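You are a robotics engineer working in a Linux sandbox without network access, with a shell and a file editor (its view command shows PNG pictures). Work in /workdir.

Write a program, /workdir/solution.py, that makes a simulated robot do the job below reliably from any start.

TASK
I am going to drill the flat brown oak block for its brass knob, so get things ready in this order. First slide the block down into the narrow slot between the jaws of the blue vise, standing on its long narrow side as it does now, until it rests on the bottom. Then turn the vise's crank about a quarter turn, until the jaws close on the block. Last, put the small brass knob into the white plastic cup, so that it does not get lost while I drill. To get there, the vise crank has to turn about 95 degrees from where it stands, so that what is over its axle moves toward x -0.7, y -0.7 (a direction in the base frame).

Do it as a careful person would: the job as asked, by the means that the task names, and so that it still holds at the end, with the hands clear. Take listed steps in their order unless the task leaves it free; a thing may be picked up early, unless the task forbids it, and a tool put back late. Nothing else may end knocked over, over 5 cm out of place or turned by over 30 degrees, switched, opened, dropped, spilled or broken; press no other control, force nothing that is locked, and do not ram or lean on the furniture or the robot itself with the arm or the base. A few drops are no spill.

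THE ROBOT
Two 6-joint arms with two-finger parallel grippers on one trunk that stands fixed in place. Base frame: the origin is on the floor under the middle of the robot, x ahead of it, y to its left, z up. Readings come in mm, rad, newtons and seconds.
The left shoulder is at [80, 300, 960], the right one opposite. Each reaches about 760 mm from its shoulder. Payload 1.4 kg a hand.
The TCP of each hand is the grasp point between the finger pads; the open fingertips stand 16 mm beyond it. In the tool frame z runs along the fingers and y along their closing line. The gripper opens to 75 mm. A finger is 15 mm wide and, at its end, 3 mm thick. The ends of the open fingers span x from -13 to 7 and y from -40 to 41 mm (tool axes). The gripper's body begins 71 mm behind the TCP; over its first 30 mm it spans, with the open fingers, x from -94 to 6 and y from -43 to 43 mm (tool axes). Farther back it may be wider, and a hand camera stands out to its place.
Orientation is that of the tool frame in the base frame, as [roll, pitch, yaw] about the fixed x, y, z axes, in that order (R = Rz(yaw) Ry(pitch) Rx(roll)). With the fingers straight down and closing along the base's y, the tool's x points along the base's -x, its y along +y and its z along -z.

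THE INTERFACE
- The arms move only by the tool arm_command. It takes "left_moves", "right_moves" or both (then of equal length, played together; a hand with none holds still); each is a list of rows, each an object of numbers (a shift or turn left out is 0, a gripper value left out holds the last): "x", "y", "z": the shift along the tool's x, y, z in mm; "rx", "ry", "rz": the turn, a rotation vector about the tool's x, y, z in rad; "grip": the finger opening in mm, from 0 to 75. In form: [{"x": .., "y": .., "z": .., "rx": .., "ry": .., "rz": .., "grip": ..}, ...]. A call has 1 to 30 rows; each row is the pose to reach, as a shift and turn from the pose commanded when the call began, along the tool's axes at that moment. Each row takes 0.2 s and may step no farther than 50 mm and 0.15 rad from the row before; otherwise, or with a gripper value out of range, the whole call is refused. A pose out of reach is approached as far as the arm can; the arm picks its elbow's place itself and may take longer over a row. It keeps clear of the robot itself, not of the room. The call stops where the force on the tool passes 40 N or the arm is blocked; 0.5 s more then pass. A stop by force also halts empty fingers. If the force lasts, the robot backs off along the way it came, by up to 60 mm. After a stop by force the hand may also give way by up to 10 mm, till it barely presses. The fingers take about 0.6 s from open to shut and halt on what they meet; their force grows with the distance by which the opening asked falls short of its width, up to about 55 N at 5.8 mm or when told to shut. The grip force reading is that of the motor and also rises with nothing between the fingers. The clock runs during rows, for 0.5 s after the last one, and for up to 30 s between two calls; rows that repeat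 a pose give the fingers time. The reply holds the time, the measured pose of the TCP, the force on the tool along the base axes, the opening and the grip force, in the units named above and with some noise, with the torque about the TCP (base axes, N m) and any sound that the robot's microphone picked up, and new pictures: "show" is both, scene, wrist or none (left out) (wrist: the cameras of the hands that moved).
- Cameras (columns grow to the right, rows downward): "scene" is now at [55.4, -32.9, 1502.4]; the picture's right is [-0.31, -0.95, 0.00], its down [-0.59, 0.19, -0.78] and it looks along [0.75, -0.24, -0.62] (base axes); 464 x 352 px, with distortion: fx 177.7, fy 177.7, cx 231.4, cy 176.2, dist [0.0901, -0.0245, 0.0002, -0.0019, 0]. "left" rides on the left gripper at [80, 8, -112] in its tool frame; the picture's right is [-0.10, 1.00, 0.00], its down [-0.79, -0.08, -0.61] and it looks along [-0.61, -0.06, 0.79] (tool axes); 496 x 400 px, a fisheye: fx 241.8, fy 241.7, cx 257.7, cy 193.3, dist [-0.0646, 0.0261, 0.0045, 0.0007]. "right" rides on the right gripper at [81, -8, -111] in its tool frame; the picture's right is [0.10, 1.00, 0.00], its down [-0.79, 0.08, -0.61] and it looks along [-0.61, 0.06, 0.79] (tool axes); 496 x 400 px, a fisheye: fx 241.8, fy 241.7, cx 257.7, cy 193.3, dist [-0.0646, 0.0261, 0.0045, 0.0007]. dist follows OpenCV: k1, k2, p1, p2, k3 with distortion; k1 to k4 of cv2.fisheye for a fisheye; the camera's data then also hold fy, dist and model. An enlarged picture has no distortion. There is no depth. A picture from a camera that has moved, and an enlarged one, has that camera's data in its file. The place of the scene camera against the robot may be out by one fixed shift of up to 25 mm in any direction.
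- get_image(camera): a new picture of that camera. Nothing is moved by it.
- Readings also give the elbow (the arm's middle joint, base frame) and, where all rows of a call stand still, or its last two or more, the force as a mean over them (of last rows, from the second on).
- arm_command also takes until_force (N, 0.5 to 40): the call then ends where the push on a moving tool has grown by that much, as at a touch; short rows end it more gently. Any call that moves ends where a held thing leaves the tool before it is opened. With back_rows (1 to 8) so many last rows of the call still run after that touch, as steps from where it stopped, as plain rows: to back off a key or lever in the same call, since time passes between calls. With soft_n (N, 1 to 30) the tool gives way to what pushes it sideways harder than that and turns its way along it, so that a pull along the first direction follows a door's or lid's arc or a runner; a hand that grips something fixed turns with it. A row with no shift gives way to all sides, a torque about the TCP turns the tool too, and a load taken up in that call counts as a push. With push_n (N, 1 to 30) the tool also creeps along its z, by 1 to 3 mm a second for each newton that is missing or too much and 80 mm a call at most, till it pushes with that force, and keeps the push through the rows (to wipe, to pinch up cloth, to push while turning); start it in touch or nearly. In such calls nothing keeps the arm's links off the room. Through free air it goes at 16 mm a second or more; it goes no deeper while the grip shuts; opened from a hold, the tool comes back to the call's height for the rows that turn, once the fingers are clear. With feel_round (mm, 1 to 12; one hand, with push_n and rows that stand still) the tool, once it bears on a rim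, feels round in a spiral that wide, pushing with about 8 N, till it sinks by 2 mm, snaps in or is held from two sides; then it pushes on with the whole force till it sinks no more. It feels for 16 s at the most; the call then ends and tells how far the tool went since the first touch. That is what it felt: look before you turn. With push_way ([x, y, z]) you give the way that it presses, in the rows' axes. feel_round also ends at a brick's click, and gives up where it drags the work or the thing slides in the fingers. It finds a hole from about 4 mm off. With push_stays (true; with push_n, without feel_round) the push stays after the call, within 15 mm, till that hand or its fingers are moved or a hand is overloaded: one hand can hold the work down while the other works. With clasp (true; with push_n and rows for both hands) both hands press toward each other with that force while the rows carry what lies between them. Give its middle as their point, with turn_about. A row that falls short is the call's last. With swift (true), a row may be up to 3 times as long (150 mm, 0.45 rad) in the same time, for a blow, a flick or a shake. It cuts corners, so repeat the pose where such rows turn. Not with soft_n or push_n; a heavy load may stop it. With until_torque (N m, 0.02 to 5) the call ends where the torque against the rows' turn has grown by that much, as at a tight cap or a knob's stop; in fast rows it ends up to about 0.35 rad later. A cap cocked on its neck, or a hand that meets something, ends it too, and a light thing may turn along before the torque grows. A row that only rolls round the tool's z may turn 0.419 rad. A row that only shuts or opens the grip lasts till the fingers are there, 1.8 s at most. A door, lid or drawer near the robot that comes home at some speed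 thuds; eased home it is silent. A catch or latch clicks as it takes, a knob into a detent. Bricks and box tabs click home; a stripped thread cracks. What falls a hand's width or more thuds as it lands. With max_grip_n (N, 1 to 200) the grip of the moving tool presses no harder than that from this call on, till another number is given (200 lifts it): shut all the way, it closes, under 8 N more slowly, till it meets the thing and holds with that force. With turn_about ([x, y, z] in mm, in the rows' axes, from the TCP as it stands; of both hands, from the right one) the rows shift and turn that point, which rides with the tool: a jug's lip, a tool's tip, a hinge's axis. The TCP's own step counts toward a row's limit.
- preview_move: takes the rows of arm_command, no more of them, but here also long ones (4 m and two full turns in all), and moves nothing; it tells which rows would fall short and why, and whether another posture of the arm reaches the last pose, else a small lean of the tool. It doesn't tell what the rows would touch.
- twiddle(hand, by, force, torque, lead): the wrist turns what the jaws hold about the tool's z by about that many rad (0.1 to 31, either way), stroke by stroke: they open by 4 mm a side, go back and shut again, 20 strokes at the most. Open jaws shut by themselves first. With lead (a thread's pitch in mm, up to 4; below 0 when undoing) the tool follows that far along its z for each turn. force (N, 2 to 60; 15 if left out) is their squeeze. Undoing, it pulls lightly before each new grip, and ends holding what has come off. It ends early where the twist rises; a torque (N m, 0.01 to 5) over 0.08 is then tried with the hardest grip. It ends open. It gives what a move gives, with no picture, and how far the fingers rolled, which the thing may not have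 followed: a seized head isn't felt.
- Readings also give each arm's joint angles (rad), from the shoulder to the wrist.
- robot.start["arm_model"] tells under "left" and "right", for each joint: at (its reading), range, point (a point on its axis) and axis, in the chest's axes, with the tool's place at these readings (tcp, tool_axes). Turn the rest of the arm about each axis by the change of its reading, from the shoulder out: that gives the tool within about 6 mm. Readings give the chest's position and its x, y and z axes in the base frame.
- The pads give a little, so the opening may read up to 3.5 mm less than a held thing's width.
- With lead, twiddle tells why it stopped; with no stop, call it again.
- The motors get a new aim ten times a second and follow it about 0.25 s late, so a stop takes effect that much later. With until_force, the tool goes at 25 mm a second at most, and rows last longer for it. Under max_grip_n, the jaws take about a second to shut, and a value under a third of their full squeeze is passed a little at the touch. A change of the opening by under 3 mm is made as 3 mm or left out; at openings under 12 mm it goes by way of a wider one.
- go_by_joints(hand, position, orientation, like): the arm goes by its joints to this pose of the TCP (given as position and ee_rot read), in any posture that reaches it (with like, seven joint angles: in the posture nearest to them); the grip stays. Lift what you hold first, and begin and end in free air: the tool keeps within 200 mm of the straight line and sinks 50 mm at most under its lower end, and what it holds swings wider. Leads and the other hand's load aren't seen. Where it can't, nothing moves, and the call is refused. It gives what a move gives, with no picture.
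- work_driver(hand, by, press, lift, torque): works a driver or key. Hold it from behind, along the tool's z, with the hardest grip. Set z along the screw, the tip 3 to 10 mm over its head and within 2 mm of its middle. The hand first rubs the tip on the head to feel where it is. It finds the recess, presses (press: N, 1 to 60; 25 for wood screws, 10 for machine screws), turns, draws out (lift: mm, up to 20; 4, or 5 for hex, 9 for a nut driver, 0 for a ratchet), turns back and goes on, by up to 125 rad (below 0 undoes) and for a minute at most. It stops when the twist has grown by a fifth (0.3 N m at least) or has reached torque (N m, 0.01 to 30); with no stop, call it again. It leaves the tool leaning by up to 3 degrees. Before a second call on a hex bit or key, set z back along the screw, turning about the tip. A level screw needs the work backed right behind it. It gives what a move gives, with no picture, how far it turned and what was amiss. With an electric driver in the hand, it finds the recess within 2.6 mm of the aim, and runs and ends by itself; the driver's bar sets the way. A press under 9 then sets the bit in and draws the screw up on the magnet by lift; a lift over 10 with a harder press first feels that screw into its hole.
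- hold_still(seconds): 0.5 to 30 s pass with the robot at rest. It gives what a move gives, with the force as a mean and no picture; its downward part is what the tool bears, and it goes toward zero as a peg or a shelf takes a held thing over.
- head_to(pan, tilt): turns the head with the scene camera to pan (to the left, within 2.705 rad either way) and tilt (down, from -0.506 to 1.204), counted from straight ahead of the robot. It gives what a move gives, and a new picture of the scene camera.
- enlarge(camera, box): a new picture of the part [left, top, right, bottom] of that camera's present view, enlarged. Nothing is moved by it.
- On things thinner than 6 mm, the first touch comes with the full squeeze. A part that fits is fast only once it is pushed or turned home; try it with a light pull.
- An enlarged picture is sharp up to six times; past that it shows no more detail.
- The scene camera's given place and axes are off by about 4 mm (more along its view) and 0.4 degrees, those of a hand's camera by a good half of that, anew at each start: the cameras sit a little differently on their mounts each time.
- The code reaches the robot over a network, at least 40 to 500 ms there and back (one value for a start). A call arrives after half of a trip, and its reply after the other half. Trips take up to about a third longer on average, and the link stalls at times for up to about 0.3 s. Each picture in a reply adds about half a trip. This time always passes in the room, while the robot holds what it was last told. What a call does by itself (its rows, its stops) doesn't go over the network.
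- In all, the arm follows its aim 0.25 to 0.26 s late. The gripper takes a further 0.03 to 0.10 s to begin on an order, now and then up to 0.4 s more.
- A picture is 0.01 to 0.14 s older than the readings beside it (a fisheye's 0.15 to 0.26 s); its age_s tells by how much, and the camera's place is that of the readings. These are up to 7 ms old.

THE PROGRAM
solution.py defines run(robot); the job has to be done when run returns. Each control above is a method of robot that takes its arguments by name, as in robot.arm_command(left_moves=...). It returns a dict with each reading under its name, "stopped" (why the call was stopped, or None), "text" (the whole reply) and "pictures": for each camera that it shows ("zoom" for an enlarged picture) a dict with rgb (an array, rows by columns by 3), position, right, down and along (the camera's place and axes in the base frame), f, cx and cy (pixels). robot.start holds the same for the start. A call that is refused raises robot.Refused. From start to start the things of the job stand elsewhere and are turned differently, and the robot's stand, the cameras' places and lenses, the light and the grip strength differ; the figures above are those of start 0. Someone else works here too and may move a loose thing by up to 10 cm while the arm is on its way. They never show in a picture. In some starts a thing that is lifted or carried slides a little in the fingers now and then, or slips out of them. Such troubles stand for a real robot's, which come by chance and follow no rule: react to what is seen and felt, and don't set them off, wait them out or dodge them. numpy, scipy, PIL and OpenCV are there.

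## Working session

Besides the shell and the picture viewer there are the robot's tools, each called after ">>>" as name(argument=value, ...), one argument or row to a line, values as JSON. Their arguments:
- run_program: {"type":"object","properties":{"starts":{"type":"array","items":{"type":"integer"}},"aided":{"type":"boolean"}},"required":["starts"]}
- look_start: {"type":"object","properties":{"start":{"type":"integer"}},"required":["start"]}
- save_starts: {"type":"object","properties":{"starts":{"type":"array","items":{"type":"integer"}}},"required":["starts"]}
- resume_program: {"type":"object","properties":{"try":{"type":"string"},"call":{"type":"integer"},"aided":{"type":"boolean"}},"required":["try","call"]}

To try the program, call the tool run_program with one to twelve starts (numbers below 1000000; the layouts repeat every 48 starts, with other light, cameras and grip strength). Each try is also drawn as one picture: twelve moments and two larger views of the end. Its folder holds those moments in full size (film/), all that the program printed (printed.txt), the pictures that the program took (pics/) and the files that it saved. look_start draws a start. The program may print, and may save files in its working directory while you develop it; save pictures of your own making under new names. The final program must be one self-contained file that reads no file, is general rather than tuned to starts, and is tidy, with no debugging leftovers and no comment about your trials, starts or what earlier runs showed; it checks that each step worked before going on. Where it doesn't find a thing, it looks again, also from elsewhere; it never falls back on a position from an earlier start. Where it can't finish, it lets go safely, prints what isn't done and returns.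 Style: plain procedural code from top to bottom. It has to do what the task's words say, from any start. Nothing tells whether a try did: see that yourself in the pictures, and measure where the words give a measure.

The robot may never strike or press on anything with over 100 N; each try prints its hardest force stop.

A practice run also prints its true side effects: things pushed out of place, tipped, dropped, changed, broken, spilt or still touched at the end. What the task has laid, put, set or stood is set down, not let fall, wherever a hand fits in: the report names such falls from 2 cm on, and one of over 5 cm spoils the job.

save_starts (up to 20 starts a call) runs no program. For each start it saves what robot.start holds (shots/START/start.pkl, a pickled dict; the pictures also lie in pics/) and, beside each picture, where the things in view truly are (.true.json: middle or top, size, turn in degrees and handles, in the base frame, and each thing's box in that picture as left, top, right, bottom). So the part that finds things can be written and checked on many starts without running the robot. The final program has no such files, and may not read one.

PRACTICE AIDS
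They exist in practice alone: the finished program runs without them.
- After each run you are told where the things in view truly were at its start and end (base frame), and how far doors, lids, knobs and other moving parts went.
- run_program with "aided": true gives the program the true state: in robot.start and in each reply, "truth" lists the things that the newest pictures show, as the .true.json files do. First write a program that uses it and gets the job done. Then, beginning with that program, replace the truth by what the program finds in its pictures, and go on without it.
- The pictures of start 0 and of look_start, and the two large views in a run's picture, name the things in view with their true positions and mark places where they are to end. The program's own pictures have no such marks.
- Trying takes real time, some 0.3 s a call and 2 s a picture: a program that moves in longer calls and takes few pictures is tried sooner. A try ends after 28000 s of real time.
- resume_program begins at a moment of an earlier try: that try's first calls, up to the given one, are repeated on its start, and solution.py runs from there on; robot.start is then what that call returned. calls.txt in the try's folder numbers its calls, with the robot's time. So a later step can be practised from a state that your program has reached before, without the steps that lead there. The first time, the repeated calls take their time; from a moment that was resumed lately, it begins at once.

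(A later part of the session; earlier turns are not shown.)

```bash
cd /workdir; cat src/d_scene.py src/e_arm.py
```

```text
# ---------------------------------------------------------------- finding things

BENCH_GUESS = 880
WORK_AREA = ((-60, -640), (340, -50))
# The ways a thing can rest: its turn, the height of its middle, and how many headings 30 degrees apart differ.
STANCES = {"block": [(np.eye(4), 37.5, 6), (turn(np.pi / 2 * X), 15, 6), (turn(np.pi / 2 * Y), 50, 6)],
           "knob": [(np.eye(4), 13.5, 1), (turn(np.pi * X), 13.5, 1), (turn(rad(109) * Y), 13.5, 12)],
           "cup": [(np.eye(4), 50, 1)]}
SHAPES = {"vise": VISE, "crank": CRANK, "block": BLOCK, "knob": KNOB, "cup": CUP}
world = {}


def crank_pose(vise, angle):
    return vise @ AXLE @ turn(angle * X)


def on_plane(view, pixels, height):
    """Where the rays through pixels meet a level plane."""
    flat = (np.asarray(pixels, float) - (view["cx"], view["cy"])) / view["f"]
    rays = np.concatenate([flat, np.ones(flat.shape[:-1] + (1,))], axis=-1)
    for _ in range(0 if view.get("dist") is None else 6):
        rays[..., :2] += 0.8 * (pixels - project(view, rays)) / view["f"]
    rays = rays @ view["pose"][:3, :3].T
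    eye = view["pose"][:3, 3]
    return eye + rays * ((height - eye[2]) / np.minimum(rays[..., 2:], -1e-3))


def spots(view, look, size, height, allowed, count):
    """The places on a level plane where a patch of this look and about this size stands out most."""
    rows, columns = view["shade"].shape[:2]
    places = on_plane(view, np.dstack(np.meshgrid(np.arange(columns), np.arange(rows))), height)
    blur = 0.25 * size * view["f"] / (1.3 * (view["pose"][2, 3] - height))
    image = view["maps"][look]
    contrast = cv2.GaussianBlur(image, (0, 0), blur) - cv2.GaussianBlur(image, (0, 0), 2.5 * blur)
    peaks = (contrast == cv2.dilate(contrast, np.ones((2 * int(blur) + 3,) * 2))) & (contrast > 0.05) & allowed(places)
    return places[peaks][np.argsort(-contrast[peaks])[:count]]


def close_up(robot, points, margin, eye=None):
    """An enlarged picture that shows these points with a margin in mm, from the head unless another view is given."""
    eye = eye or world["scene"]
    local = apply(inv(eye["pose"]), np.atleast_2d(points))
    pixels = project(eye, local)
    size = np.array(eye["shade"].shape[1::-1])
    half = np.ptp(pixels, axis=0) / 2 + margin * eye["f"] / norm(local, axis=1).mean()
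    half = size * np.clip((half / size).max(), 0.085, 0.5)
    middle = np.clip((pixels.min(axis=0) + pixels.max(axis=0)) / 2, half, size - half)
    corners = [int(value) for value in np.r_[middle - half, middle + half]]
    view = view_of(robot.enlarge(camera=eye.get("hand", "scene"), box=corners)["pictures"]["zoom"])
    view["pose"] = eye.get("correction", np.eye(4)) @ view["pose"]
    return view


def look_toward(robot, pan, tilt=0.7):
    world["scene"] = view_of(robot.head_to(pan=float(pan), tilt=tilt)["pictures"]["scene"])


def has_heading(name, pose):
    return name not in ("knob", "cup") or abs(pose[2, 2]) < 0.9


def fit_level(view, name, pose, spread, **stages):
    """Fit a thing that may shift and turn about the vertical. Returns its support and its pose."""
    others = [key for key in SHAPES if key in world and key != name]
    shapes = [SHAPES[name]] + [covering(SHAPES[key]) for key in others]
    fixed = [world[key] for key in others]

    def placed(x):
        return shift(x[:3]) @ turned(pose, x[3] * Z * has_heading(name, pose))

    x, support = fit([view], shapes, lambda x: ([view["pose"]], [placed(x)] + fixed), spread, **stages)
    return support[0, 0], placed(x)


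def best_of(rated):
    """Of pairs of a rating and a thing, the one that is rated highest."""
    return max(rated, key=lambda pair: pair[0], default=(-np.inf, None))


def vise_in(view, spot):
    guesses = [shift(spot) @ turn((heading(spot) + yaw) * Z) @ shift(-20, 0, 5) for yaw in rad(np.arange(-100, 101, 20))]
    support, pose = best_of(fit_level(view, "vise", guess, (20, 20, 10, 0.15), blurs=(8,), reaches=(6, 4))
                            for guess in guesses)
    return fit_level(view, "vise", pose, (10, 10, 12, 0.05), blurs=(4,))


def crank_in(view, guess):
    """The support for the crank near this angle from straight up, and its angle."""
    def layout(x):
        return [view["pose"]], [crank_pose(world["vise"] @ shift(x[1:]), guess + x[0]), world["vise"]]

    x, support = fit([view], [CRANK, covering(VISE)], layout, (0.25, 3, 0.7, 0.7), blurs=(5,), reaches=(4, 3, 2))
    return support[0, 0], guess + x[0]


def find_vise(robot):
    for pan in (0, 0.7, -0.7):
        look_toward(robot, pan)
        for spot in spots(world["scene"], BLUE, 150, BENCH_GUESS + 75, lambda p: norm(p[..., :2], axis=-1) < 1100, 3):
            support, pose = vise_in(close_up(robot, spot, 190), spot)
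            if support < 0.55:
                continue
            look_toward(robot, heading(apply(pose, (0, -150, 0)) - (50, 0, 0)))
            view = close_up(robot, apply(pose, [(-225, 0, 50), (-225, -80, -30), (150, 0, 0)]), 70)
            support, pose = fit_level(view, "vise", pose, (10, 10, 12, 0.05))
            if support >= 0.55:
                world["vise"] = pose
                return
    raise Trouble("the vise is not to be seen")


def bench_height():
    return world["vise"][2, 3] + BENCH_IN_VISE


def in_work_area(places):
    local = apply(inv(world["vise"]), places)[..., :2]
    return np.all((local > WORK_AREA[0]) & (local < WORK_AREA[1]), axis=-1)


def thing_in(view, name, spot):
    """Fit a loose thing that stands on the bench about where the ray to spot passes."""
    pixel = project(view, apply(inv(view["pose"]), spot))
    guesses = [shift(on_plane(view, pixel, bench_height() + height)) @ turn(rad(30 * step) * Z) @ lie
               for lie, height, headings in STANCES[name] for step in range(headings)]
    reach = 8 if name == "knob" else 18
    fits = [fit_level(view, name, guess, (reach, reach, 1.5, 0.25), blurs=(8,), reaches=(6, 4)) for guess in guesses]
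    fits.sort(key=lambda found: -found[0])
    return best_of(fit_level(view, name, pose, (4, 4, 2, 0.1), blurs=(), reaches=(4, 3, 2)) for _, pose in fits[:6])


def search_bench(robot, name, eye=None, parts=1):
    """Look for a loose thing all over the bench, in so many close-ups, and note its pose. Returns whether it was found."""
    world.pop(name, None)
    look, size, height = {"block": (OAK, 70, 35), "knob": (BRASS, 28, 13), "cup": (WHITE, 90, 50)}[name]
    (near, right), (far, left) = WORK_AREA
    cuts = np.linspace(left, right, parts + 1)
    found = []
    for strip in zip(cuts, cuts[1:]):
        corners = apply(world["vise"], [(x, y, BENCH_IN_VISE + 40) for x in (near, far) for y in strip])
        for spot in spots(close_up(robot, corners, 10, eye), look, size, bench_height() + height, in_work_area, 5):
            if best_of(found)[0] < 0.8:
                found.append(thing_in(close_up(robot, spot, 100, eye), name, spot))
    support, pose = best_of(found)
    if support > 0.65:
        world[name] = pose
    return name in world


def look_again(robot, name):
    """Note where a loose thing is now; if it does not show, keep where it was last seen."""
    last = world.get(name)
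    if not search_bench(robot, name) and last is not None:
        world[name] = last

# ---------------------------------------------------------------- the arms

SIDE = {"left": 1, "right": -1}
JOINT_LOW = np.array([-2.57, -1.52, 0.25, -1.52, 0.1, -2.04])
JOINT_HIGH = np.array([3.0, 2.04, 3.04, 1.52, 3.04, 2.04])
COMMAND_LOW, COMMAND_HIGH = JOINT_LOW + (0.02, 0.02, 0.11, 0.02, 0.02, 0.02), JOINT_HIGH - 0.02
JOINT_FRICTION = np.array([2.5, 8, 7, 4.5, 3.5, 2.5]) / 1000
JOINT_STIFFNESS = np.array([80, 80, 80, 10, 10, 10])
WRIST = np.array([-44, 0, -166.3])
UPPER_ARM, FOREARM = 264, 252.3

# For each arm: error is how far the hand truly lies from its reading (a shift, and a turn about the wrist);
# lag is how far each joint rests from its command apart from friction; way is the side friction holds it on.
# command is the pose last commanded; adrift is set where the robot has cut a command short.
arms = {hand: dict(error=np.zeros(6), lag=np.zeros(6), way=np.zeros(6), held=None, adrift=False) for hand in SIDE}


def chain(hand, q):
    """The places of elbow, end of the forearm and wrist, and the tool's pose, at these joint angles."""
    side = SIDE[hand]
    plane = shift(60, 300 * side, 960) @ turn(-side * q[0] * Z)
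    slopes = np.array([np.pi / 2 - q[1], 1.811 - q[1] - q[2], np.pi / 2 - q[1] - q[2] - q[3]])
    links = np.c_[np.cos(slopes), np.zeros(3), np.sin(slopes)] * [[UPPER_ARM], [FOREARM], [74]]
    places = 20 * X + np.cumsum(links, axis=0)
    wrist = turn(-(slopes[2] + np.pi / 2) * Y) @ turn(side * (q[4] - np.pi / 2) * X) @ turn(side * q[5] * Z)
    return apply(plane, places), plane @ shift(places[2]) @ wrist @ turn(np.pi * Y) @ shift(-WRIST)


def read_joints(hand, pose):
    """The joint angles at which the tool reads this pose, and how much reach is left there in mm."""
    side = SIDE[hand]
    wrist = apply(pose, WRIST) - (60, 300 * side, 960)
    local = turn(-heading(wrist) * Z) @ pose
    slope, swing = np.arctan2(local[2, 2], local[0, 2]), np.arcsin(np.clip(local[1, 2], -1, 1))
    roll = heading((turn(-swing * X) @ turn((slope + np.pi / 2) * Y) @ local @ turn(np.pi * Y))[:3, 0])
    out, up = np.hypot(*wrist[:2]) - 20 - 74 * np.cos(slope), wrist[2] - 74 * np.sin(slope)
    bend = np.arccos(np.clip((out ** 2 + up ** 2 - UPPER_ARM ** 2 - FOREARM ** 2) / (2 * UPPER_ARM * FOREARM), -1, 1))
    lean = np.pi / 2 - np.arctan2(up, out) - np.arctan2(FOREARM * np.sin(bend), UPPER_ARM + FOREARM * np.cos(bend))
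    elbow = bend + 1.811 - np.pi / 2
    q = np.array([-side * heading(wrist), lean, elbow, wrap(np.pi / 2 - lean - elbow - slope),
                  np.pi / 2 + side * swing, side * roll])
    room = np.delete(np.minimum(q - JOINT_LOW, JOINT_HIGH - q), 2).min()
    return q, min(UPPER_ARM + FOREARM - np.hypot(out, up), 150 * room)


def from_shoulder(pose):
    """The heading from the right shoulder to a pose."""
    return heading(pose[:3, 3] - (60, -300, 0))


def with_error(pose, error):
    return shift(error[:3]) @ turned(pose, error[3:], WRIST)


def joints_for(hand, pose):
    """Like read_joints, for the pose that the tool is truly to have."""
    return read_joints(hand, with_error(pose, -arms[hand]["error"]))


def tool_at(hand, q):
    return with_error(chain(hand, q)[1], arms[hand]["error"])


def tool_pose(hand):
    return tool_at(hand, arms[hand]["q"])


def note(reply):
    for hand, arm in arms.items():
        arm["read"] = shift(reply[hand + "_position"]) @ turn(Rotation.from_euler("xyz", reply[hand + "_ee_rot"]).as_rotvec())
        arm["q"] = np.delete(reply[hand + "_joint angles"], 2)
        arm["opening"] = reply[hand + "_gripper_width"]
        arm["force"] = np.array(reply[hand + "_contact_force"])
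    return reply


def forget_held(hand):
    name, seat = arms[hand]["held"]
    arms[hand]["held"], world[name] = None, tool_pose(hand) @ seat
    return name


def row_of(step):
    return dict(zip(("x", "y", "z", "rx", "ry", "rz"), np.r_[step[:3, 3], turn_of(step)].tolist()))


def force_lag(hand, q, point, force):
    """How far the joints have to be commanded ahead for a point of the tool to exert a force."""
    here = apply(chain(hand, q)[1], point)
    levers = np.array([apply(chain(hand, q + 1e-4 * axis)[1], point) - here for axis in np.eye(6)]) / 1e-4
    return levers @ force / 1000 / JOINT_STIFFNESS


def send(robot, hand, commands, **options):
    """Command joint angles one after another. Raises Collision if the robot stops on the way."""
    arm = arms[hand]
    poses = [arm["command"]]
    for q in commands:
        start, end = poses[-1], chain(hand, q)[1]
        rows = int(max(norm((end - start)[:3, 3]) / 45, norm(turn_of(inv(start) @ end)) / 0.14)) + 1
        poses += [between(start, end, (row + 1) / rows) for row in range(rows)]
    for first in range(1, len(poses), 30):
        batch = poses[first:first + 30]
        rows = [row_of(inv(arm["command"]) @ pose) for pose in batch]
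        reply = note(robot.arm_command(**{hand + "_moves": rows}, **options))
        stopped = reply["stopped"]
        arm["command"] = arm["read"] if stopped else batch[-1]
        arm["adrift"] = not stopped and (arm["adrift"] or "out of reach" in reply["text"])
        if stopped:
            arm["lag"], arm["way"] = np.zeros(6), np.zeros(6)
        if arm["held"] and (arm["opening"] < 8 or "left the tool" in (stopped or "")):
            raise Trouble(f"the {forget_held(hand)} has slipped out of the fingers")
        if stopped:
            raise Collision(stopped)


def follow(robot, hand, path, free=True, **options):
    """Move through joint angles, commanding ahead for load and friction. In free air the lag is learnt anew."""
    arm = arms[hand]
    commands = []
    for step, q in zip(np.diff([arm["q"]] + list(path), axis=0), path):
        arm["way"] = np.clip(arm["way"] + step / 0.003, -1, 1)
        commands.append(np.clip(q + arm["lag"] + JOINT_FRICTION * arm["way"], COMMAND_LOW, COMMAND_HIGH))
    send(robot, hand, commands, **options)
    if free:
        arm["lag"] = np.clip(commands[-1] - arm["q"] - JOINT_FRICTION * arm["way"], -0.1, 0.1)


def move(robot, hand, goal, step=25, within=3.0, tries=2, free=True, **options):
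    """Take the tool straight to a pose, and correct until it reads within so many mm of it."""
    for _ in range(tries):
        start = tool_pose(hand)
        rows = int(max(norm((goal - start)[:3, 3]), 250 * norm(turn_of(inv(start) @ goal))) / step) + 1
        path = [joints_for(hand, between(start, goal, (row + 1) / rows)) for row in range(rows)]
        if path[-1][1] < -6:
            raise OutOfReach("a pose is out of the arm's reach")
        follow(robot, hand, [q for q, _ in path], free, **options)
        miss = inv(goal) @ tool_pose(hand)
        if max(norm(miss[:3, 3]), 80 * norm(turn_of(miss))) < within:
            break


def set_grip(robot, hand, opening, **options):
    arm = arms[hand]
    if note(robot.arm_command(**{hand + "_moves": [{"grip": float(opening)}]}, **options))["stopped"]:
        arm["command"] = arm["read"]
    return arm["opening"]


def open_fingers(robot, hand, opening):
    for _ in range(4):
        if set_grip(robot, hand, opening) > opening - 4:
            return
    raise Trouble("the fingers do not open")


# ---------------------------------------------------------------- keeping clear

def hand_balls(hand, opening):
    """Balls (x, y, z, radius) that enclose fingers, gripper and camera."""
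    finger = [(-3, 1, 10, 7), (-5, 3, -4, 11), (-7, 6, -24, 13), (-26, 6, -24, 13),
              (-8, 9, -48, 15), (-42, 9, -44, 15), (-76, 9, -54, 16)]
    balls = [(x, side * (opening / 2 + y), z, r) for x, y, z, r in finger for side in (-1, 1)]
    balls += [(x, y, -82, 19) for x in (-11, -44, -77) for y in (-42, 0, 42)]
    balls += [(-44, 0, -130, 42), (-44, 0, -170, 45), (-95, 0, -125, 24), (20, 0, -125, 12), (50, 0, -125, 12)]
    return np.array(balls + [(84, 8 * SIDE[hand], -119, 19)], float)


def obstacles(apart=(), bench=True):
    """Boxes (inverse pose, low corner, high corner) round the furniture and the things that are known."""
    top = BENCH_IN_VISE
    fixed = [((-61, -55, 7), (61, 55, JAW_TOP)), ((-69, -34, -58), (134, 34, 29)),
             ((0, -72, top), (156, 72, top + 18)), ((-173, -11, -39), (-60, 11, -17))]
    if bench:
        fixed += [((BENCH_EDGE, -1200, top - 42), (700, 120, top)), ((-15, -1200, -900), (700, 120, top)),
                  ((-130, 135, -900), (700, 700, top + 15))]
    boxes = [(inv(world["vise"]), low, high) for low, high in fixed]
    loose = {"crank": [((-224, -11, 64), (-158, 11, 86)), ((-170, -6, 0), (-157, 6, 70))],
             "block": [(-BLOCK_HALF, BLOCK_HALF)], "knob": [((-15, -15, -14), (15, 15, 14))],
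             "cup": [((-42, -24, -50), (42, 24, 50)), ((-24, -42, -50), (24, 42, 50)), ((-34, -34, -50), (34, 34, 50))]}
    boxes += [(inv(world[name]), low, high) for name in loose if name in world and name not in apart
              for low, high in loose[name]]
    return [np.array(part, float) for part in zip(*boxes)]


def gap(points, boxes):
    """Each point's distance from the nearest box, below zero inside one."""
    poses, low, high = boxes
    local = points @ poses[:, :3, :3].transpose(0, 2, 1) + poses[:, None, :3, 3]
    beyond = np.maximum(low[:, None] - local, local - high[:, None])
    return (norm(np.maximum(beyond, 0), axis=2) + np.minimum(beyond.max(axis=2), 0)).min(axis=0)


def clearance(hand, q, boxes, opening=75, fingers=True):
    """How far hand and forearm stay from the boxes at these joint angles."""
    places, pose = chain(hand, q)
    balls = hand_balls(hand, opening)[0 if fingers else 14:]
    links = np.vstack([np.linspace(places[0], places[1], 4), places[1:].mean(axis=0)]) + arms[hand]["error"][:3]
    points = np.vstack([apply(with_error(pose, arms[hand]["error"]), balls[:, :3]), links])
    return (gap(points, boxes) - np.r_[balls[:, 3], np.full(len(links), 45)]).min()


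def leeway(hand, poses, boxes, **hand_state):
    """The least of clearance and spare reach over some poses."""
    least = np.inf
    for pose in poses:
        q, spare = joints_for(hand, pose)
        least = min(least, spare if spare < 0 else min(spare, clearance(hand, q, boxes, **hand_state)))
    return least


def go_by_joints(robot, hand, q):
    """Command joint angles outright, which also makes the commanded pose known again."""
    arm, pose = arms[hand], chain(hand, np.clip(q, COMMAND_LOW, COMMAND_HIGH))[1]
    angles = Rotation.from_matrix(pose[:3, :3]).as_euler("xyz")
    reply = note(robot.go_by_joints(hand=hand, position=pose[:3, 3].tolist(), orientation=angles.tolist(),
                                    like=np.insert(q, 2, 0).tolist()))
    arm.update(command=arm["read"] if reply["stopped"] else pose, lag=np.zeros(6), way=np.zeros(6), adrift=False)


def travel(robot, hand, goal):
    """Go to joint angles by a way that is raised, or swings round first or last, as it takes to pass well clear."""
    if arms[hand]["adrift"]:
        go_by_joints(robot, hand, arms[hand]["q"])
    start, boxes = arms[hand]["q"], obstacles()
    swing = (goal - start) * (1, 0, 0, 0, 0, 0)
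    ways = []
    for rise, (first, last) in itertools.product((0, 0.08, 0.16, 0.26, 0.38), ((0, 0), (1, 0), (0, 1))):
        lift = np.array([0, -rise, 0, rise, 0, 0])
        stops = [start, start + lift, start + lift + first * swing, goal + lift - last * swing, goal + lift, goal]
        path = np.vstack([np.linspace(a, b, int(np.abs((b - a) * (1.5, 1.3, 1, 0.7, 0.7, 0.6)).max() / 0.075) + 2)[1:]
                          for a, b in zip(stops, stops[1:]) if np.any(a != b)])
        room = np.array([clearance(hand, q, boxes) for q in path])
        if room.min() >= min(clearance(hand, start, boxes), room[-1], 15) - 5:
            lack = np.maximum(45 - room, 0)
            ways.append((-lack.max() - 0.1 * lack.sum() - 10 * rise - 8 * (first + last), path))
    if not ways:
        raise Trouble("the arm has no clear way")
    follow(robot, hand, best_of(ways)[1])
    if arms[hand]["adrift"]:
        go_by_joints(robot, hand, goal)


def park_pose(hand):
    return shift(230, 520 * SIDE[hand], 1050) @ tool(0.9 * SIDE[hand], 0.3)


def is_parked(hand):
    return norm((arms[hand]["read"] - park_pose(hand))[:3, 3]) < 60


def park(robot, hand):
    if not is_parked(hand):
        travel(robot, hand, read_joints(hand, park_pose(hand))[0])


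def withdraw(robot, hand, rise, back):
    """Take the hand up, then back along its fingers, and park it."""
    start = tool_pose(hand)
    raised = shift(rise * Z) @ start @ shift(0, 0, -0.3 * rise)
    poses = [between(start, raised, share) for share in (0.25, 0.5, 0.75, 1)]
    poses += [raised @ shift(0, 0, -share * back) for share in (0.15, 0.35, 0.65, 1)]
    follow(robot, hand, [joints_for(hand, pose)[0] for pose in poses])
    park(robot, hand)


def raise_and_park_both(robot):
    if is_parked("left") and is_parked("right"):
        return
    rises = {hand + "_moves": [row_of(shift(arm["read"][2, :3] * rise)) for rise in (40, 80, 120, 150)]
             for hand, arm in arms.items()}
    robot.arm_command(**rises)
    for hand in arms:
        go_by_joints(robot, hand, read_joints(hand, park_pose(hand))[0])


# ---------------------------------------------------------------- looking with a hand's camera

BENCH_TOP = [box(COVER, (BENCH_EDGE, -1000, BENCH_IN_VISE - 40), (600, 110, BENCH_IN_VISE - 1))]


def sight(robot, hand, name, first=False, overhead=False):
    """Fit a thing and the vise in the hand's picture, and with overhead in the head camera's too.

    This corrects the hand's error and the thing's pose, or how it sits in the hand if it is held.
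    Returns whether the thing was seen about where it was expected; if not, nothing is changed.
    """
    arm = arms[hand]
    carried, seat = arm["held"] or (None, None)
    views = [view_of(robot.get_image(camera=hand)["pictures"][hand])]
    mount, read = inv(arm["read"]) @ views[0]["pose"], chain(hand, arm["q"])[1]
    if overhead:
        views.append(close_up(robot, [tool_pose(hand)[:3, 3], world["vise"][:3, 3] + 30 * Z], 75))
    others = [key for key in ("block", "knob", "cup") if key != name and (key in world or key == carried)]
    shapes = [SHAPES[name], VISE, hand_shape(arm["opening"]), BENCH_TOP] + [covering(SHAPES[key]) for key in others]

    def layout(x):
        pose = with_error(read, arm["error"] + x[:6])
        if name == carried:
            thing = pose @ turn(x[9:]) @ seat @ shift(x[6:9])
        elif name == "crank":
            thing = shift(x[6:9]) @ world[name] @ turn(x[9] * X)
        else:
            thing = shift(x[6:9]) @ turned(world[name], x[9] * Z * has_heading(name, world[name]))
        rest = [pose @ seat if key == carried else world[key] for key in others]
        return [pose @ mount] + [view["pose"] for view in views[1:]], [thing, world["vise"], pose, world["vise"]] + rest

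    def in_hand(x):
        thing, _, pose, *_ = layout(x)[1]
        return inv(pose) @ thing

    spread = [14, 14, 14, 0.05, 0.05, 0.05] if first else [4, 4, 4, 0.015, 0.015, 0.015]
    if name == carried:
        spread += [12, 1.5, 6, 0.05, 0.2, 0.05] if first else [4, 1.5, 4, 0.025, 0.08, 0.025]
    else:
        spread += [0.7, 0.7, 0.7, 0.08 if first else 0.03] if name == "crank" else [3, 3, 1.5, 0.03]
    x, support = fit(views, shapes, layout, spread, blurs=(8, 4) if first else (5,))
    cameras, poses = layout(x)
    vise_shows = np.sum(outline(views[0], shapes, inv(cameras[0]) @ np.array(poses))["body"] == 1) > 30
    thing, vise = max(support[0, 0], support[:, 0].mean()), support[0, 1]
    least = 0.7 if first and not vise_shows else 0.6 if name == carried or (first and name != "crank") else 0.52
    if thing < least or (vise_shows and vise < 0.4):
        return False
    if name != carried and arm["error"].any() and norm((in_hand(x) - in_hand(0 * x))[:3, 3]) > 30:
        return False
    arm["error"] = arm["error"] + x[:6]
    if name == carried:
        arm["held"] = name, in_hand(x)
    else:
        world[name] = poses[0]
    return True


def must_see(robot, hand, name, first=False, overhead=False):
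    if not (sight(robot, hand, name, first, overhead) or sight(robot, hand, name, True, overhead)):
        raise Trouble(f"the {name} is not where it was")


def close_in(robot, hand, name, poses, opening):
    """Bring the open hand through three poses that are given from a thing, and look at the thing from each."""
    far, near, last = poses
    set_grip(robot, hand, opening)
    travel(robot, hand, joints_for(hand, world[name] @ far)[0])
    planned = joints_for(hand, world[name] @ last)[1]
    must_see(robot, hand, name, first=True)
    if joints_for(hand, world[name] @ last)[1] < min(4, planned - 8):
        raise OutOfReach(f"the {name} is farther off than it seemed")
    move(robot, hand, world[name] @ near)
    must_see(robot, hand, name)
    for _ in range(3):
        move(robot, hand, world[name] @ last, step=12, within=1.5, tries=3)
        must_see(robot, hand, name)
        miss = norm((inv(world[name] @ last) @ tool_pose(hand))[:3, 3])
        if miss < 2.2:
            break
    if miss > 8:
        raise Trouble(f"the hand does not get to the {name}")


def eye_over_bench(robot, swing):
    """Hold the right hand high over the bench. Returns its camera's view, placed by the vise if that shows."""
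    toward = from_shoulder(world["vise"] @ shift(120, -280)) + swing
    pose = shift(60, -300, bench_height() + 200) @ turn(toward * Z) @ shift(380) @ tool(-swing, 0.45)
    travel(robot, "right", joints_for("right", pose)[0])
    view = view_of(robot.get_image(camera="right")["pictures"]["right"])

    def correction(x):
        return with_error(arms["right"]["read"], x) @ inv(arms["right"]["read"])

    x, support = fit([view], [VISE], lambda x: ([correction(x) @ view["pose"]], [world["vise"]]), [14] * 3 + [0.05] * 3)
    x = x if support[0, 0] > 0.4 else arms["right"]["error"]
    return dict(view, pose=correction(x) @ view["pose"], correction=correction(x), hand="right")


def find_on_bench(robot, name):
    """Look for a loose thing with the head, again more closely, and then with the hand from two sides."""
    if search_bench(robot, name) or search_bench(robot, name, parts=3):
        return
    found = any(search_bench(robot, name, eye_over_bench(robot, swing), parts=3) for swing in (-0.3, 0.3))
    park(robot, "right")
    if not found:
        raise Trouble(f"the {name} is not to be seen")
```

```bash
cd /workdir; cat src/f_block.py
```

```text
# ---------------------------------------------------------------- holding things

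WEIGHTS = {"block": 1.5, "knob": 0.8}


def holder():
    """The hand that holds a thing, if one does."""
    return next((hand for hand, arm in arms.items() if arm["held"]), None)


def held_pose():
    return tool_pose(holder()) @ arms[holder()]["held"][1]


def tool_for(pose):
    """The tool's pose at which the held thing has this pose."""
    return pose @ inv(arms[holder()]["held"][1])


def spare_reach(pose):
    return joints_for(holder(), tool_for(pose))[1]


def bear(share):
    """Allow for the hand taking up (1) or being relieved of (-1) the weight of what it holds."""
    arm = arms[holder()]
    name, seat = arm["held"]
    arm["lag"] = arm["lag"] + force_lag(holder(), arm["q"], seat[:3, 3], share * WEIGHTS[name] * Z)


def grasp(robot, hand, name, narrowest, widest):
    if not narrowest < set_grip(robot, hand, 0, max_grip_n=200) < widest:
        raise Trouble(f"the fingers did not close on the {name}")
    pose, thing = tool_pose(hand), world.pop(name)
    if name == "block":
        skew = np.cross(thing[:3, 1], pose[:3, 1])
        thing = turned(thing, skew / np.sinc(np.arcsin(norm(skew)) / np.pi))
    seat = inv(pose) @ thing
    seat[1, 3] = 0
    arms[hand].update(held=(name, seat), resting_place=pose @ seat)
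    bear(1)


def carry(robot, goal, **options):
    move(robot, holder(), tool_for(goal), **options)


def set_down(robot, place):
    """Lower the held thing onto its place until that bears it."""
    carry(robot, shift(5 * Z) @ place, step=8, within=2)
    bear(-1)
    carry(robot, shift(-3 * Z) @ place, step=3, tries=1, free=False)


def let_go(robot, opening=55):
    open_fingers(robot, holder(), opening)
    forget_held(holder())


# ---------------------------------------------------------------- the block

END_GRIP = shift(-44, 0, 31.5)
# Places across the slot and slants in it, from flush with the fixed jaw to the one that takes the least reach.
SEATS = [(7, 0), (3, 0), (0, 0), (-4, 0), (-2.5, rad(2)), (-1.2, rad(4)), (0, rad(6))]
FLOOR_HALF = 19


def ends_of(block):
    """The standing block's two level frames, x along its length."""
    return [shift(block[:3, 3]) @ turn((heading(block[:3, 0]) + half) * Z) for half in (0, np.pi)]


def lies_flat(block):
    return abs(block[2, 1]) > 0.7


def stood_up(block):
    """The block standing on the bench on its long narrow side, where it is now."""
    return shift(0, 0, bench_height() + BLOCK_HALF[2] - block[2, 3]) @ ends_of(block)[0]


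def righting(block):
    """Poses that lift the block straight up and then bring it upright, a little over the bench."""
    upright = shift(20 * Z) @ stood_up(block)
    lifted = shift((upright - block)[:3, 3]) @ block
    return [lifted, between(lifted, upright, 0.5), upright]


def in_slot(short, height, across=0.0, askew=0.0):
    """The block's pose so far short of the slot's middle, so high over its floor and so far toward the fixed jaw."""
    return world["vise"] @ shift(across, -short, BLOCK_HALF[2] + height) @ turn((np.pi / 2 - askew) * Z)


def slot_grip():
    """The tool's pose on the block with which the arm reaches the slot: level, on the top strip of the near end."""
    grips = [END_GRIP @ tool(0, rad(pitch)) for pitch in (88, 92, 96)]
    return max(grips, key=lambda grip: min(read_joints("right", in_slot(8, 0) @ grip)[1], 15))


def approach_of(grip):
    """Poses relative to the block on the way to a grip: two to look from, and the grip."""
    if grip[2, 2] > -0.2:
        return [shift(-85, 0, 35) @ grip, shift(-45, 0, 3) @ grip, grip]
    return [shift(0, 0, 55) @ grip @ shift(0, 0, -45), shift(0, 0, 20) @ grip @ shift(0, 0, -30), grip]


def opening_for(grip):
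    return min(75, 58 + 40 * abs(heading(grip[:3, 2])))


def grip_leeway(block, grip, hand="right"):
    poses = [block @ pose for pose in approach_of(grip)] + [shift(25 * Z) @ block @ grip]
    return leeway(hand, poses, obstacles(["block"]), opening=opening_for(grip))


def block_room(poses):
    """How far the block stays from the vise and the other things at these poses."""
    corners = list(itertools.product((-50, -25, 0, 25, 50), (-15, 15), (-33, 33)))
    return gap(np.vstack([apply(pose, corners) for pose in poses]), obstacles(["block"], bench=False)).min()


def straddle(askew, pitch, back, depth):
    """A grip so deep over the block's top and so far back from its middle, and how far the open fingers stay from it."""
    sunk = (depth + 7 * np.sin(pitch)) / np.cos(pitch)
    grip = shift(-back, 0, BLOCK_HALF[2] - depth) @ turn(askew * Z)
    grip = grip @ shift(np.clip(np.sin(pitch) * (sunk - 24) / 2, 0, min(15, 38 - back))) @ tool(0, pitch)
    pads = [(x, side * opening_for(grip) / 2, z) for side in (-1, 1) for x in (-13, 7) for z in range(16, -57, -8)]
    block = np.eye(4)[None], -BLOCK_HALF[None], BLOCK_HALF[None]
    grips = [grip @ shift(0, -aside * askew, 0) for aside in (0, 7, 14)]
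    return best_of((gap(apply(grip, pads), block).min(), grip) for grip in grips)


def squared(grip):
    """Where the block gets to, from where it stood, as the fingers close on it askew."""
    askew = heading(grip[:3, 2])
    return turned(shift(0, grip[1, 3]), askew * Z, (grip[0, 3], 0, 0)) @ shift(15 * abs(askew))


def slanting_grip(block):
    """The best slanting grip on the standing block's top: its rating, and the hand, the block's frame and the grip."""
    grips = []
    for askew, pitch, back, depth in itertools.product(rad((0, 10, -10, 20, -20, 28, -28, 35, -35, 42, -42)),
                                                       rad((20, 30, 40, 48, 55, 62, 70, 78)), (0, 12, 25, 38), (15, 8, 3)):
        room, grip = straddle(askew, pitch, back, depth)
        cost = 20 * abs(askew) + back / depth + (0.25 + abs(askew)) * (15 - depth) + 2 * max(8 - room, 0)
        for end in ends_of(block):
            if room > 4 and 20 - cost > best_of(grips)[0] and joints_for("right", end @ grip)[1] > 5:
                spare, brush = min(grip_leeway(end, grip), 20), max(8 - block_room([end @ squared(grip)]), 0)
                rating = spare - cost - 4 * max(9 - spare, 0) - brush - 3 * max(brush - 12, 0)
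                if spare > -8:
                    grips.append((rating, ("right", end, grip)))
    return best_of(grips)


def corner_grip(block):
    """Like slanting_grip, with either hand, on a corner of the lying block that juts over the bench's edge."""
    grips, boxes = [], obstacles(["block"])
    for back, depth, pitch in itertools.product((30, 38, 46), (20, 12, 4), rad((75, 60, 90, 45, 30))):
        grip, cost = shift(-back, 0, BLOCK_HALF[2] - depth) @ tool(0, pitch), 0.1 * (back - depth)
        for hand, end in itertools.product(SIDE, (block @ turn(np.pi * axis) for axis in (0 * X, X, Y, Z))):
            if (inv(world["vise"]) @ end @ grip)[0, 3] < BENCH_EDGE and -cost > best_of(grips)[0]:
                room = min(leeway(hand, [pose @ grip for pose in righting(end)], boxes, opening=30),
                           grip_leeway(end, grip, hand))
                if room > 1:
                    grips.append((1.5 * min(room - 10, 0) - cost, (hand, end, grip)))
    return best_of(grips)


def turning_place(hand, end, grip):
    """Where to set the block down from another grip so that the level grip fits."""
    vise, level, boxes = world["vise"], slot_grip(), obstacles(["block"])
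    start, square = stood_up(end) @ squared(grip), inv(squared(grip)) @ grip
    places = []
    for inward, along, yaw in itertools.product((30, 15), np.arange(-380, -120, 20), rad((45, 35, 20, 5))):
        place = stood_up(vise @ shift(inward, along) @ turn(yaw * Z))
        length = norm((place - start)[:3, 3]) + 80 * norm(turn_of(inv(start) @ place))
        way = [shift(20 * Z) @ between(start, place, share) for share in np.linspace(0, 1, int(length / 25) + 2)]
        cost, lacks = 0.04 * length - 0.1 * inward, [18 - block_room(way), 25 - block_room([place])]
        if -cost - norm(np.maximum(lacks, 0)) > best_of(places)[0]:
            lacks += [3 * (22 - grip_leeway(place, level)), 20 - grip_leeway(place, square, hand),
                      15 - leeway(hand, [pose @ square for pose in way], boxes)]
            places.append((-cost - norm(np.maximum(lacks, 0)), place))
    return best_of(places)[1]


def take_block(robot, hand, end, grip):
    world["block"] = end
    close_in(robot, hand, "block", approach_of(grip), opening_for(grip))
    grasp(robot, hand, "block", 26, 33)


def turn_block(robot, hand, end, grip):
    """Lift the block a little and stand it so that one end faces the right arm."""
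    place = turning_place(hand, end, grip)
    take_block(robot, hand, end, grip)
    lifted, _, upright = righting(held_pose())
    if lies_flat(lifted):
        carry(robot, lifted, step=10, tries=1)
    carry(robot, upright, step=10, tries=1)
    carry(robot, shift(20 * Z) @ place, step=18, tries=1)
    arms[hand]["resting_place"] = place
    must_see(robot, hand, "block", overhead=True)
    set_down(robot, place)
    let_go(robot)
    withdraw(robot, hand, 50, 30)


def way_down_to(pose):
    return [shift(35 * Z) @ pose @ shift(0, 0, -80), shift(15 * Z) @ pose @ shift(0, 0, -20), pose]


def swinging_push(block):
    """The rating of a push that swings one end of the standing block away from the arm, and the closed hand's poses."""
    plans = []
    for end, pitch, swing in itertools.product(ends_of(block), rad((45, 52, 60)), rad((30, 20))):
        radial = wrap(from_shoulder(end) - heading(end[:3, 0]))
        side = np.sign(radial)
        swung = [turned(end, side * angle * Z, (-50, 0, 0)) for angle in np.linspace(0, swing, 4)]
        hand = shift(0, 0, -10) @ tool(from_shoulder(end), pitch) @ shift(5, 0, -16)
        poses = way_down_to(shift(apply(end, (38, -side * 32, 0))) @ hand)
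        poses += [shift(apply(pose, (38, -side * 15, 0))) @ hand for pose in swung]
        room = min(leeway("right", poses, obstacles(["block"]), opening=0), 3 * block_room(swung) - 15)
        if room > -3:
            plans.append((min(room, 15) - 10 * (abs(radial) - swing), poses))
    return best_of(plans)


def pushed(block, point, travel):
    """Where the lying block gets to when a finger takes one of its points along."""
    for _ in range(4):
        lever = block[:3, :3] @ point
        block = shift(travel / 4) @ turned(block, np.cross(lever, travel / 4) / (lever @ lever + 45 ** 2), point)
    return block


def edging_push(block):
    """Like swinging_push, to bring a corner of the lying block over the bench's edge."""
    plans, to_vise = [], inv(world["vise"])
    for face, aside, length in itertools.product((X, -X, Z, -Z), (-0.6, 0, 0.6), (15, 30, 45, 60)):
        point, outward = (face + aside * np.cross(Y, face)) * BLOCK_HALF, block[:3, :3] @ face
        after, unturned = pushed(block, point, -length * outward), shift(-length * outward) @ block
        now, then, farthest = ((to_vise @ pose)[0, 3] - BENCH_EDGE for pose in (block, after, unturned))
        if farthest < 10 or then > now + 3 or block_room([after]) < 5:
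            continue
        gain = max(corner_grip(after)[0], -25) - 0.3 * abs(then - 20) - 0.05 * length
        for askew, pitch in itertools.product(rad((0, 20, -20, 40, -40)), rad((35, 48, 60))):
            hand = shift(apply(block, point) + 13 * Z) @ tool(from_shoulder(block) + askew, pitch) @ shift(0, 0, 4)
            poses = way_down_to(shift(30 * outward) @ hand)
            poses += [shift((12 - share * length) * outward) @ hand for share in (0, 0.5, 1)]
            room = min(leeway("right", poses[:3], obstacles(bench=False), opening=0),
                       leeway("right", poses, obstacles(["block"]), opening=0) + 5)
            if room > 3:
                spare = joints_for("right", poses[2])[1]
                plans.append((gain + min(room, 8) + 0.2 * min(spare, 35) - 3 * abs(askew), poses))
    return best_of(plans)


def push_block(robot, poses):
    """Bring the closed hand down beside the block through the first three poses, and push through the others."""
    poses = [inv(world["block"]) @ pose for pose in poses]
    close_in(robot, "right", "block", poses[:3], 0)
    path = [world["block"] @ pose for pose in poses[2:]]
    follow(robot, "right", [joints_for("right", between(a, b, share))[0] for a, b in zip(path, path[1:])
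                            for share in (0.25, 0.5, 0.75, 1)], free=False)
    move(robot, "right", path[1], step=10, tries=1)
    withdraw(robot, "right", 70, 20)


def nearest_in_reach(least, height, *seat):
    """The block's pose at this height that is as little short of the slot's middle as the arm allows."""
    poses = [in_slot(short, height, *seat) for short in range(least, 80, 2)]
    return next((pose for pose in poses if spare_reach(pose) > 4), poses[-1])


def align_in_slot(robot, least, height, within):
    for _ in range(4):
        goal = nearest_in_reach(least, height)
        carry(robot, goal, step=10, within=within / 2)
        must_see(robot, "right", "block", overhead=True)
        corners = apply(inv(goal) @ held_pose(), [(x, 0, -BLOCK_HALF[2]) for x in (-50, 50)])
        if np.abs(corners[:, 1]).max() < within:
            return
    if np.abs(corners[:, 1]).max() > 2 * within:
        raise Trouble("the block can't be lined up with the slot")


def seat_in_slot(robot):
    """Bring the block's middle over the slot's short floor, and lower it until it rests there."""
    for _ in range(4):
        seat = next((seat for seat in SEATS if spare_reach(in_slot(4, 5, *seat)) > 4), SEATS[-1])
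        carry(robot, nearest_in_reach(0, 6, *seat), step=5, tries=1, free=False)
        must_see(robot, "right", "block", overhead=True)
        if abs((inv(in_slot(0, 0)) @ held_pose())[0, 3]) < FLOOR_HALF - 9:
            break
    bear(-1)
    for depth in (3, 6, 9):
        carry(robot, nearest_in_reach(0, -depth, *seat), step=3, tries=1, free=False)
        must_see(robot, "right", "block", overhead=True)
        along, _, height = (inv(in_slot(0, 0)) @ held_pose())[:3, 3]
        if height < 2.5 and abs(along) < FLOOR_HALF - 3:
            return
    if height > 8 or abs(along) > FLOOR_HALF - 3:
        raise Trouble("the block does not come to rest on the slot's floor")


def slide_into_slot(robot):
    start = ends_of(held_pose())[0]
    over = in_slot(110, JAW_TOP + 14)
    carry(robot, shift(0, 0, 40) @ start, step=12, tries=1)
    carry(robot, shift(0, 0, over[2, 3] - start[2, 3]) @ start, step=20, tries=1)
    carry(robot, over, step=20)
    must_see(robot, "right", "block", first=True, overhead=True)
    align_in_slot(robot, 35, JAW_TOP + 10, 2.5)
    align_in_slot(robot, 20, 40, 3)
    align_in_slot(robot, 0, 14, 3)
    seat_in_slot(robot)
    let_go(robot)
    withdraw(robot, "right", 20, 70)


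def block_is_in_slot(robot):
    """Whether the head camera sees the block standing on the bottom of the slot."""
    view = close_up(robot, world["vise"][:3, 3] + 30 * Z, 110)
    support, pose = best_of(fit_level(view, "block", in_slot(short, 0, across), (4, 4, 2, 0.05))
                            for short in (0, 12) for across in (-2, 4))
    along, across, height = (inv(in_slot(0, 0)) @ pose)[:3, 3]
    if support < 0.7 or abs(along) > FLOOR_HALF + 3 or abs(across) > 10 or abs(height) > 6:
        return False
    world["block"] = pose
    return True


def make_block_ready(robot):
    """Bring the block a step nearer to standing where the level grip fits: by another grip, or else by a push."""
    block = world["block"]
    plan_grip, plan_push = (corner_grip, edging_push) if lies_flat(block) else (slanting_grip, swinging_push)
    grip_rating, grip = plan_grip(block)
    push_rating, push = plan_push(block) if grip_rating < -8 else best_of([])
    if push_rating > grip_rating:
        push_block(robot, push)
    elif grip:
        turn_block(robot, *grip)
    else:
        raise Trouble("the block can't be reached where it is")


def block_into_vise(robot):
    """One go at the block: stand it in the slot, or else make it easier to take. Returns whether it is in."""
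    if block_is_in_slot(robot):
        return True
    for name in ("cup", "knob"):
        look_again(robot, name)
    find_on_bench(robot, "block")
    if abs(world["block"][2, 0]) > 0.7:
        raise Trouble("the block stands on its end")
    grip = slot_grip()
    end = max(ends_of(world["block"]), key=lambda end: grip_leeway(end, grip))
    if lies_flat(world["block"]) or grip_leeway(end, grip) < 12:
        make_block_ready(robot)
        return False
    take_block(robot, "right", end, grip)
    slide_into_slot(robot)
    return block_is_in_slot(robot)
```

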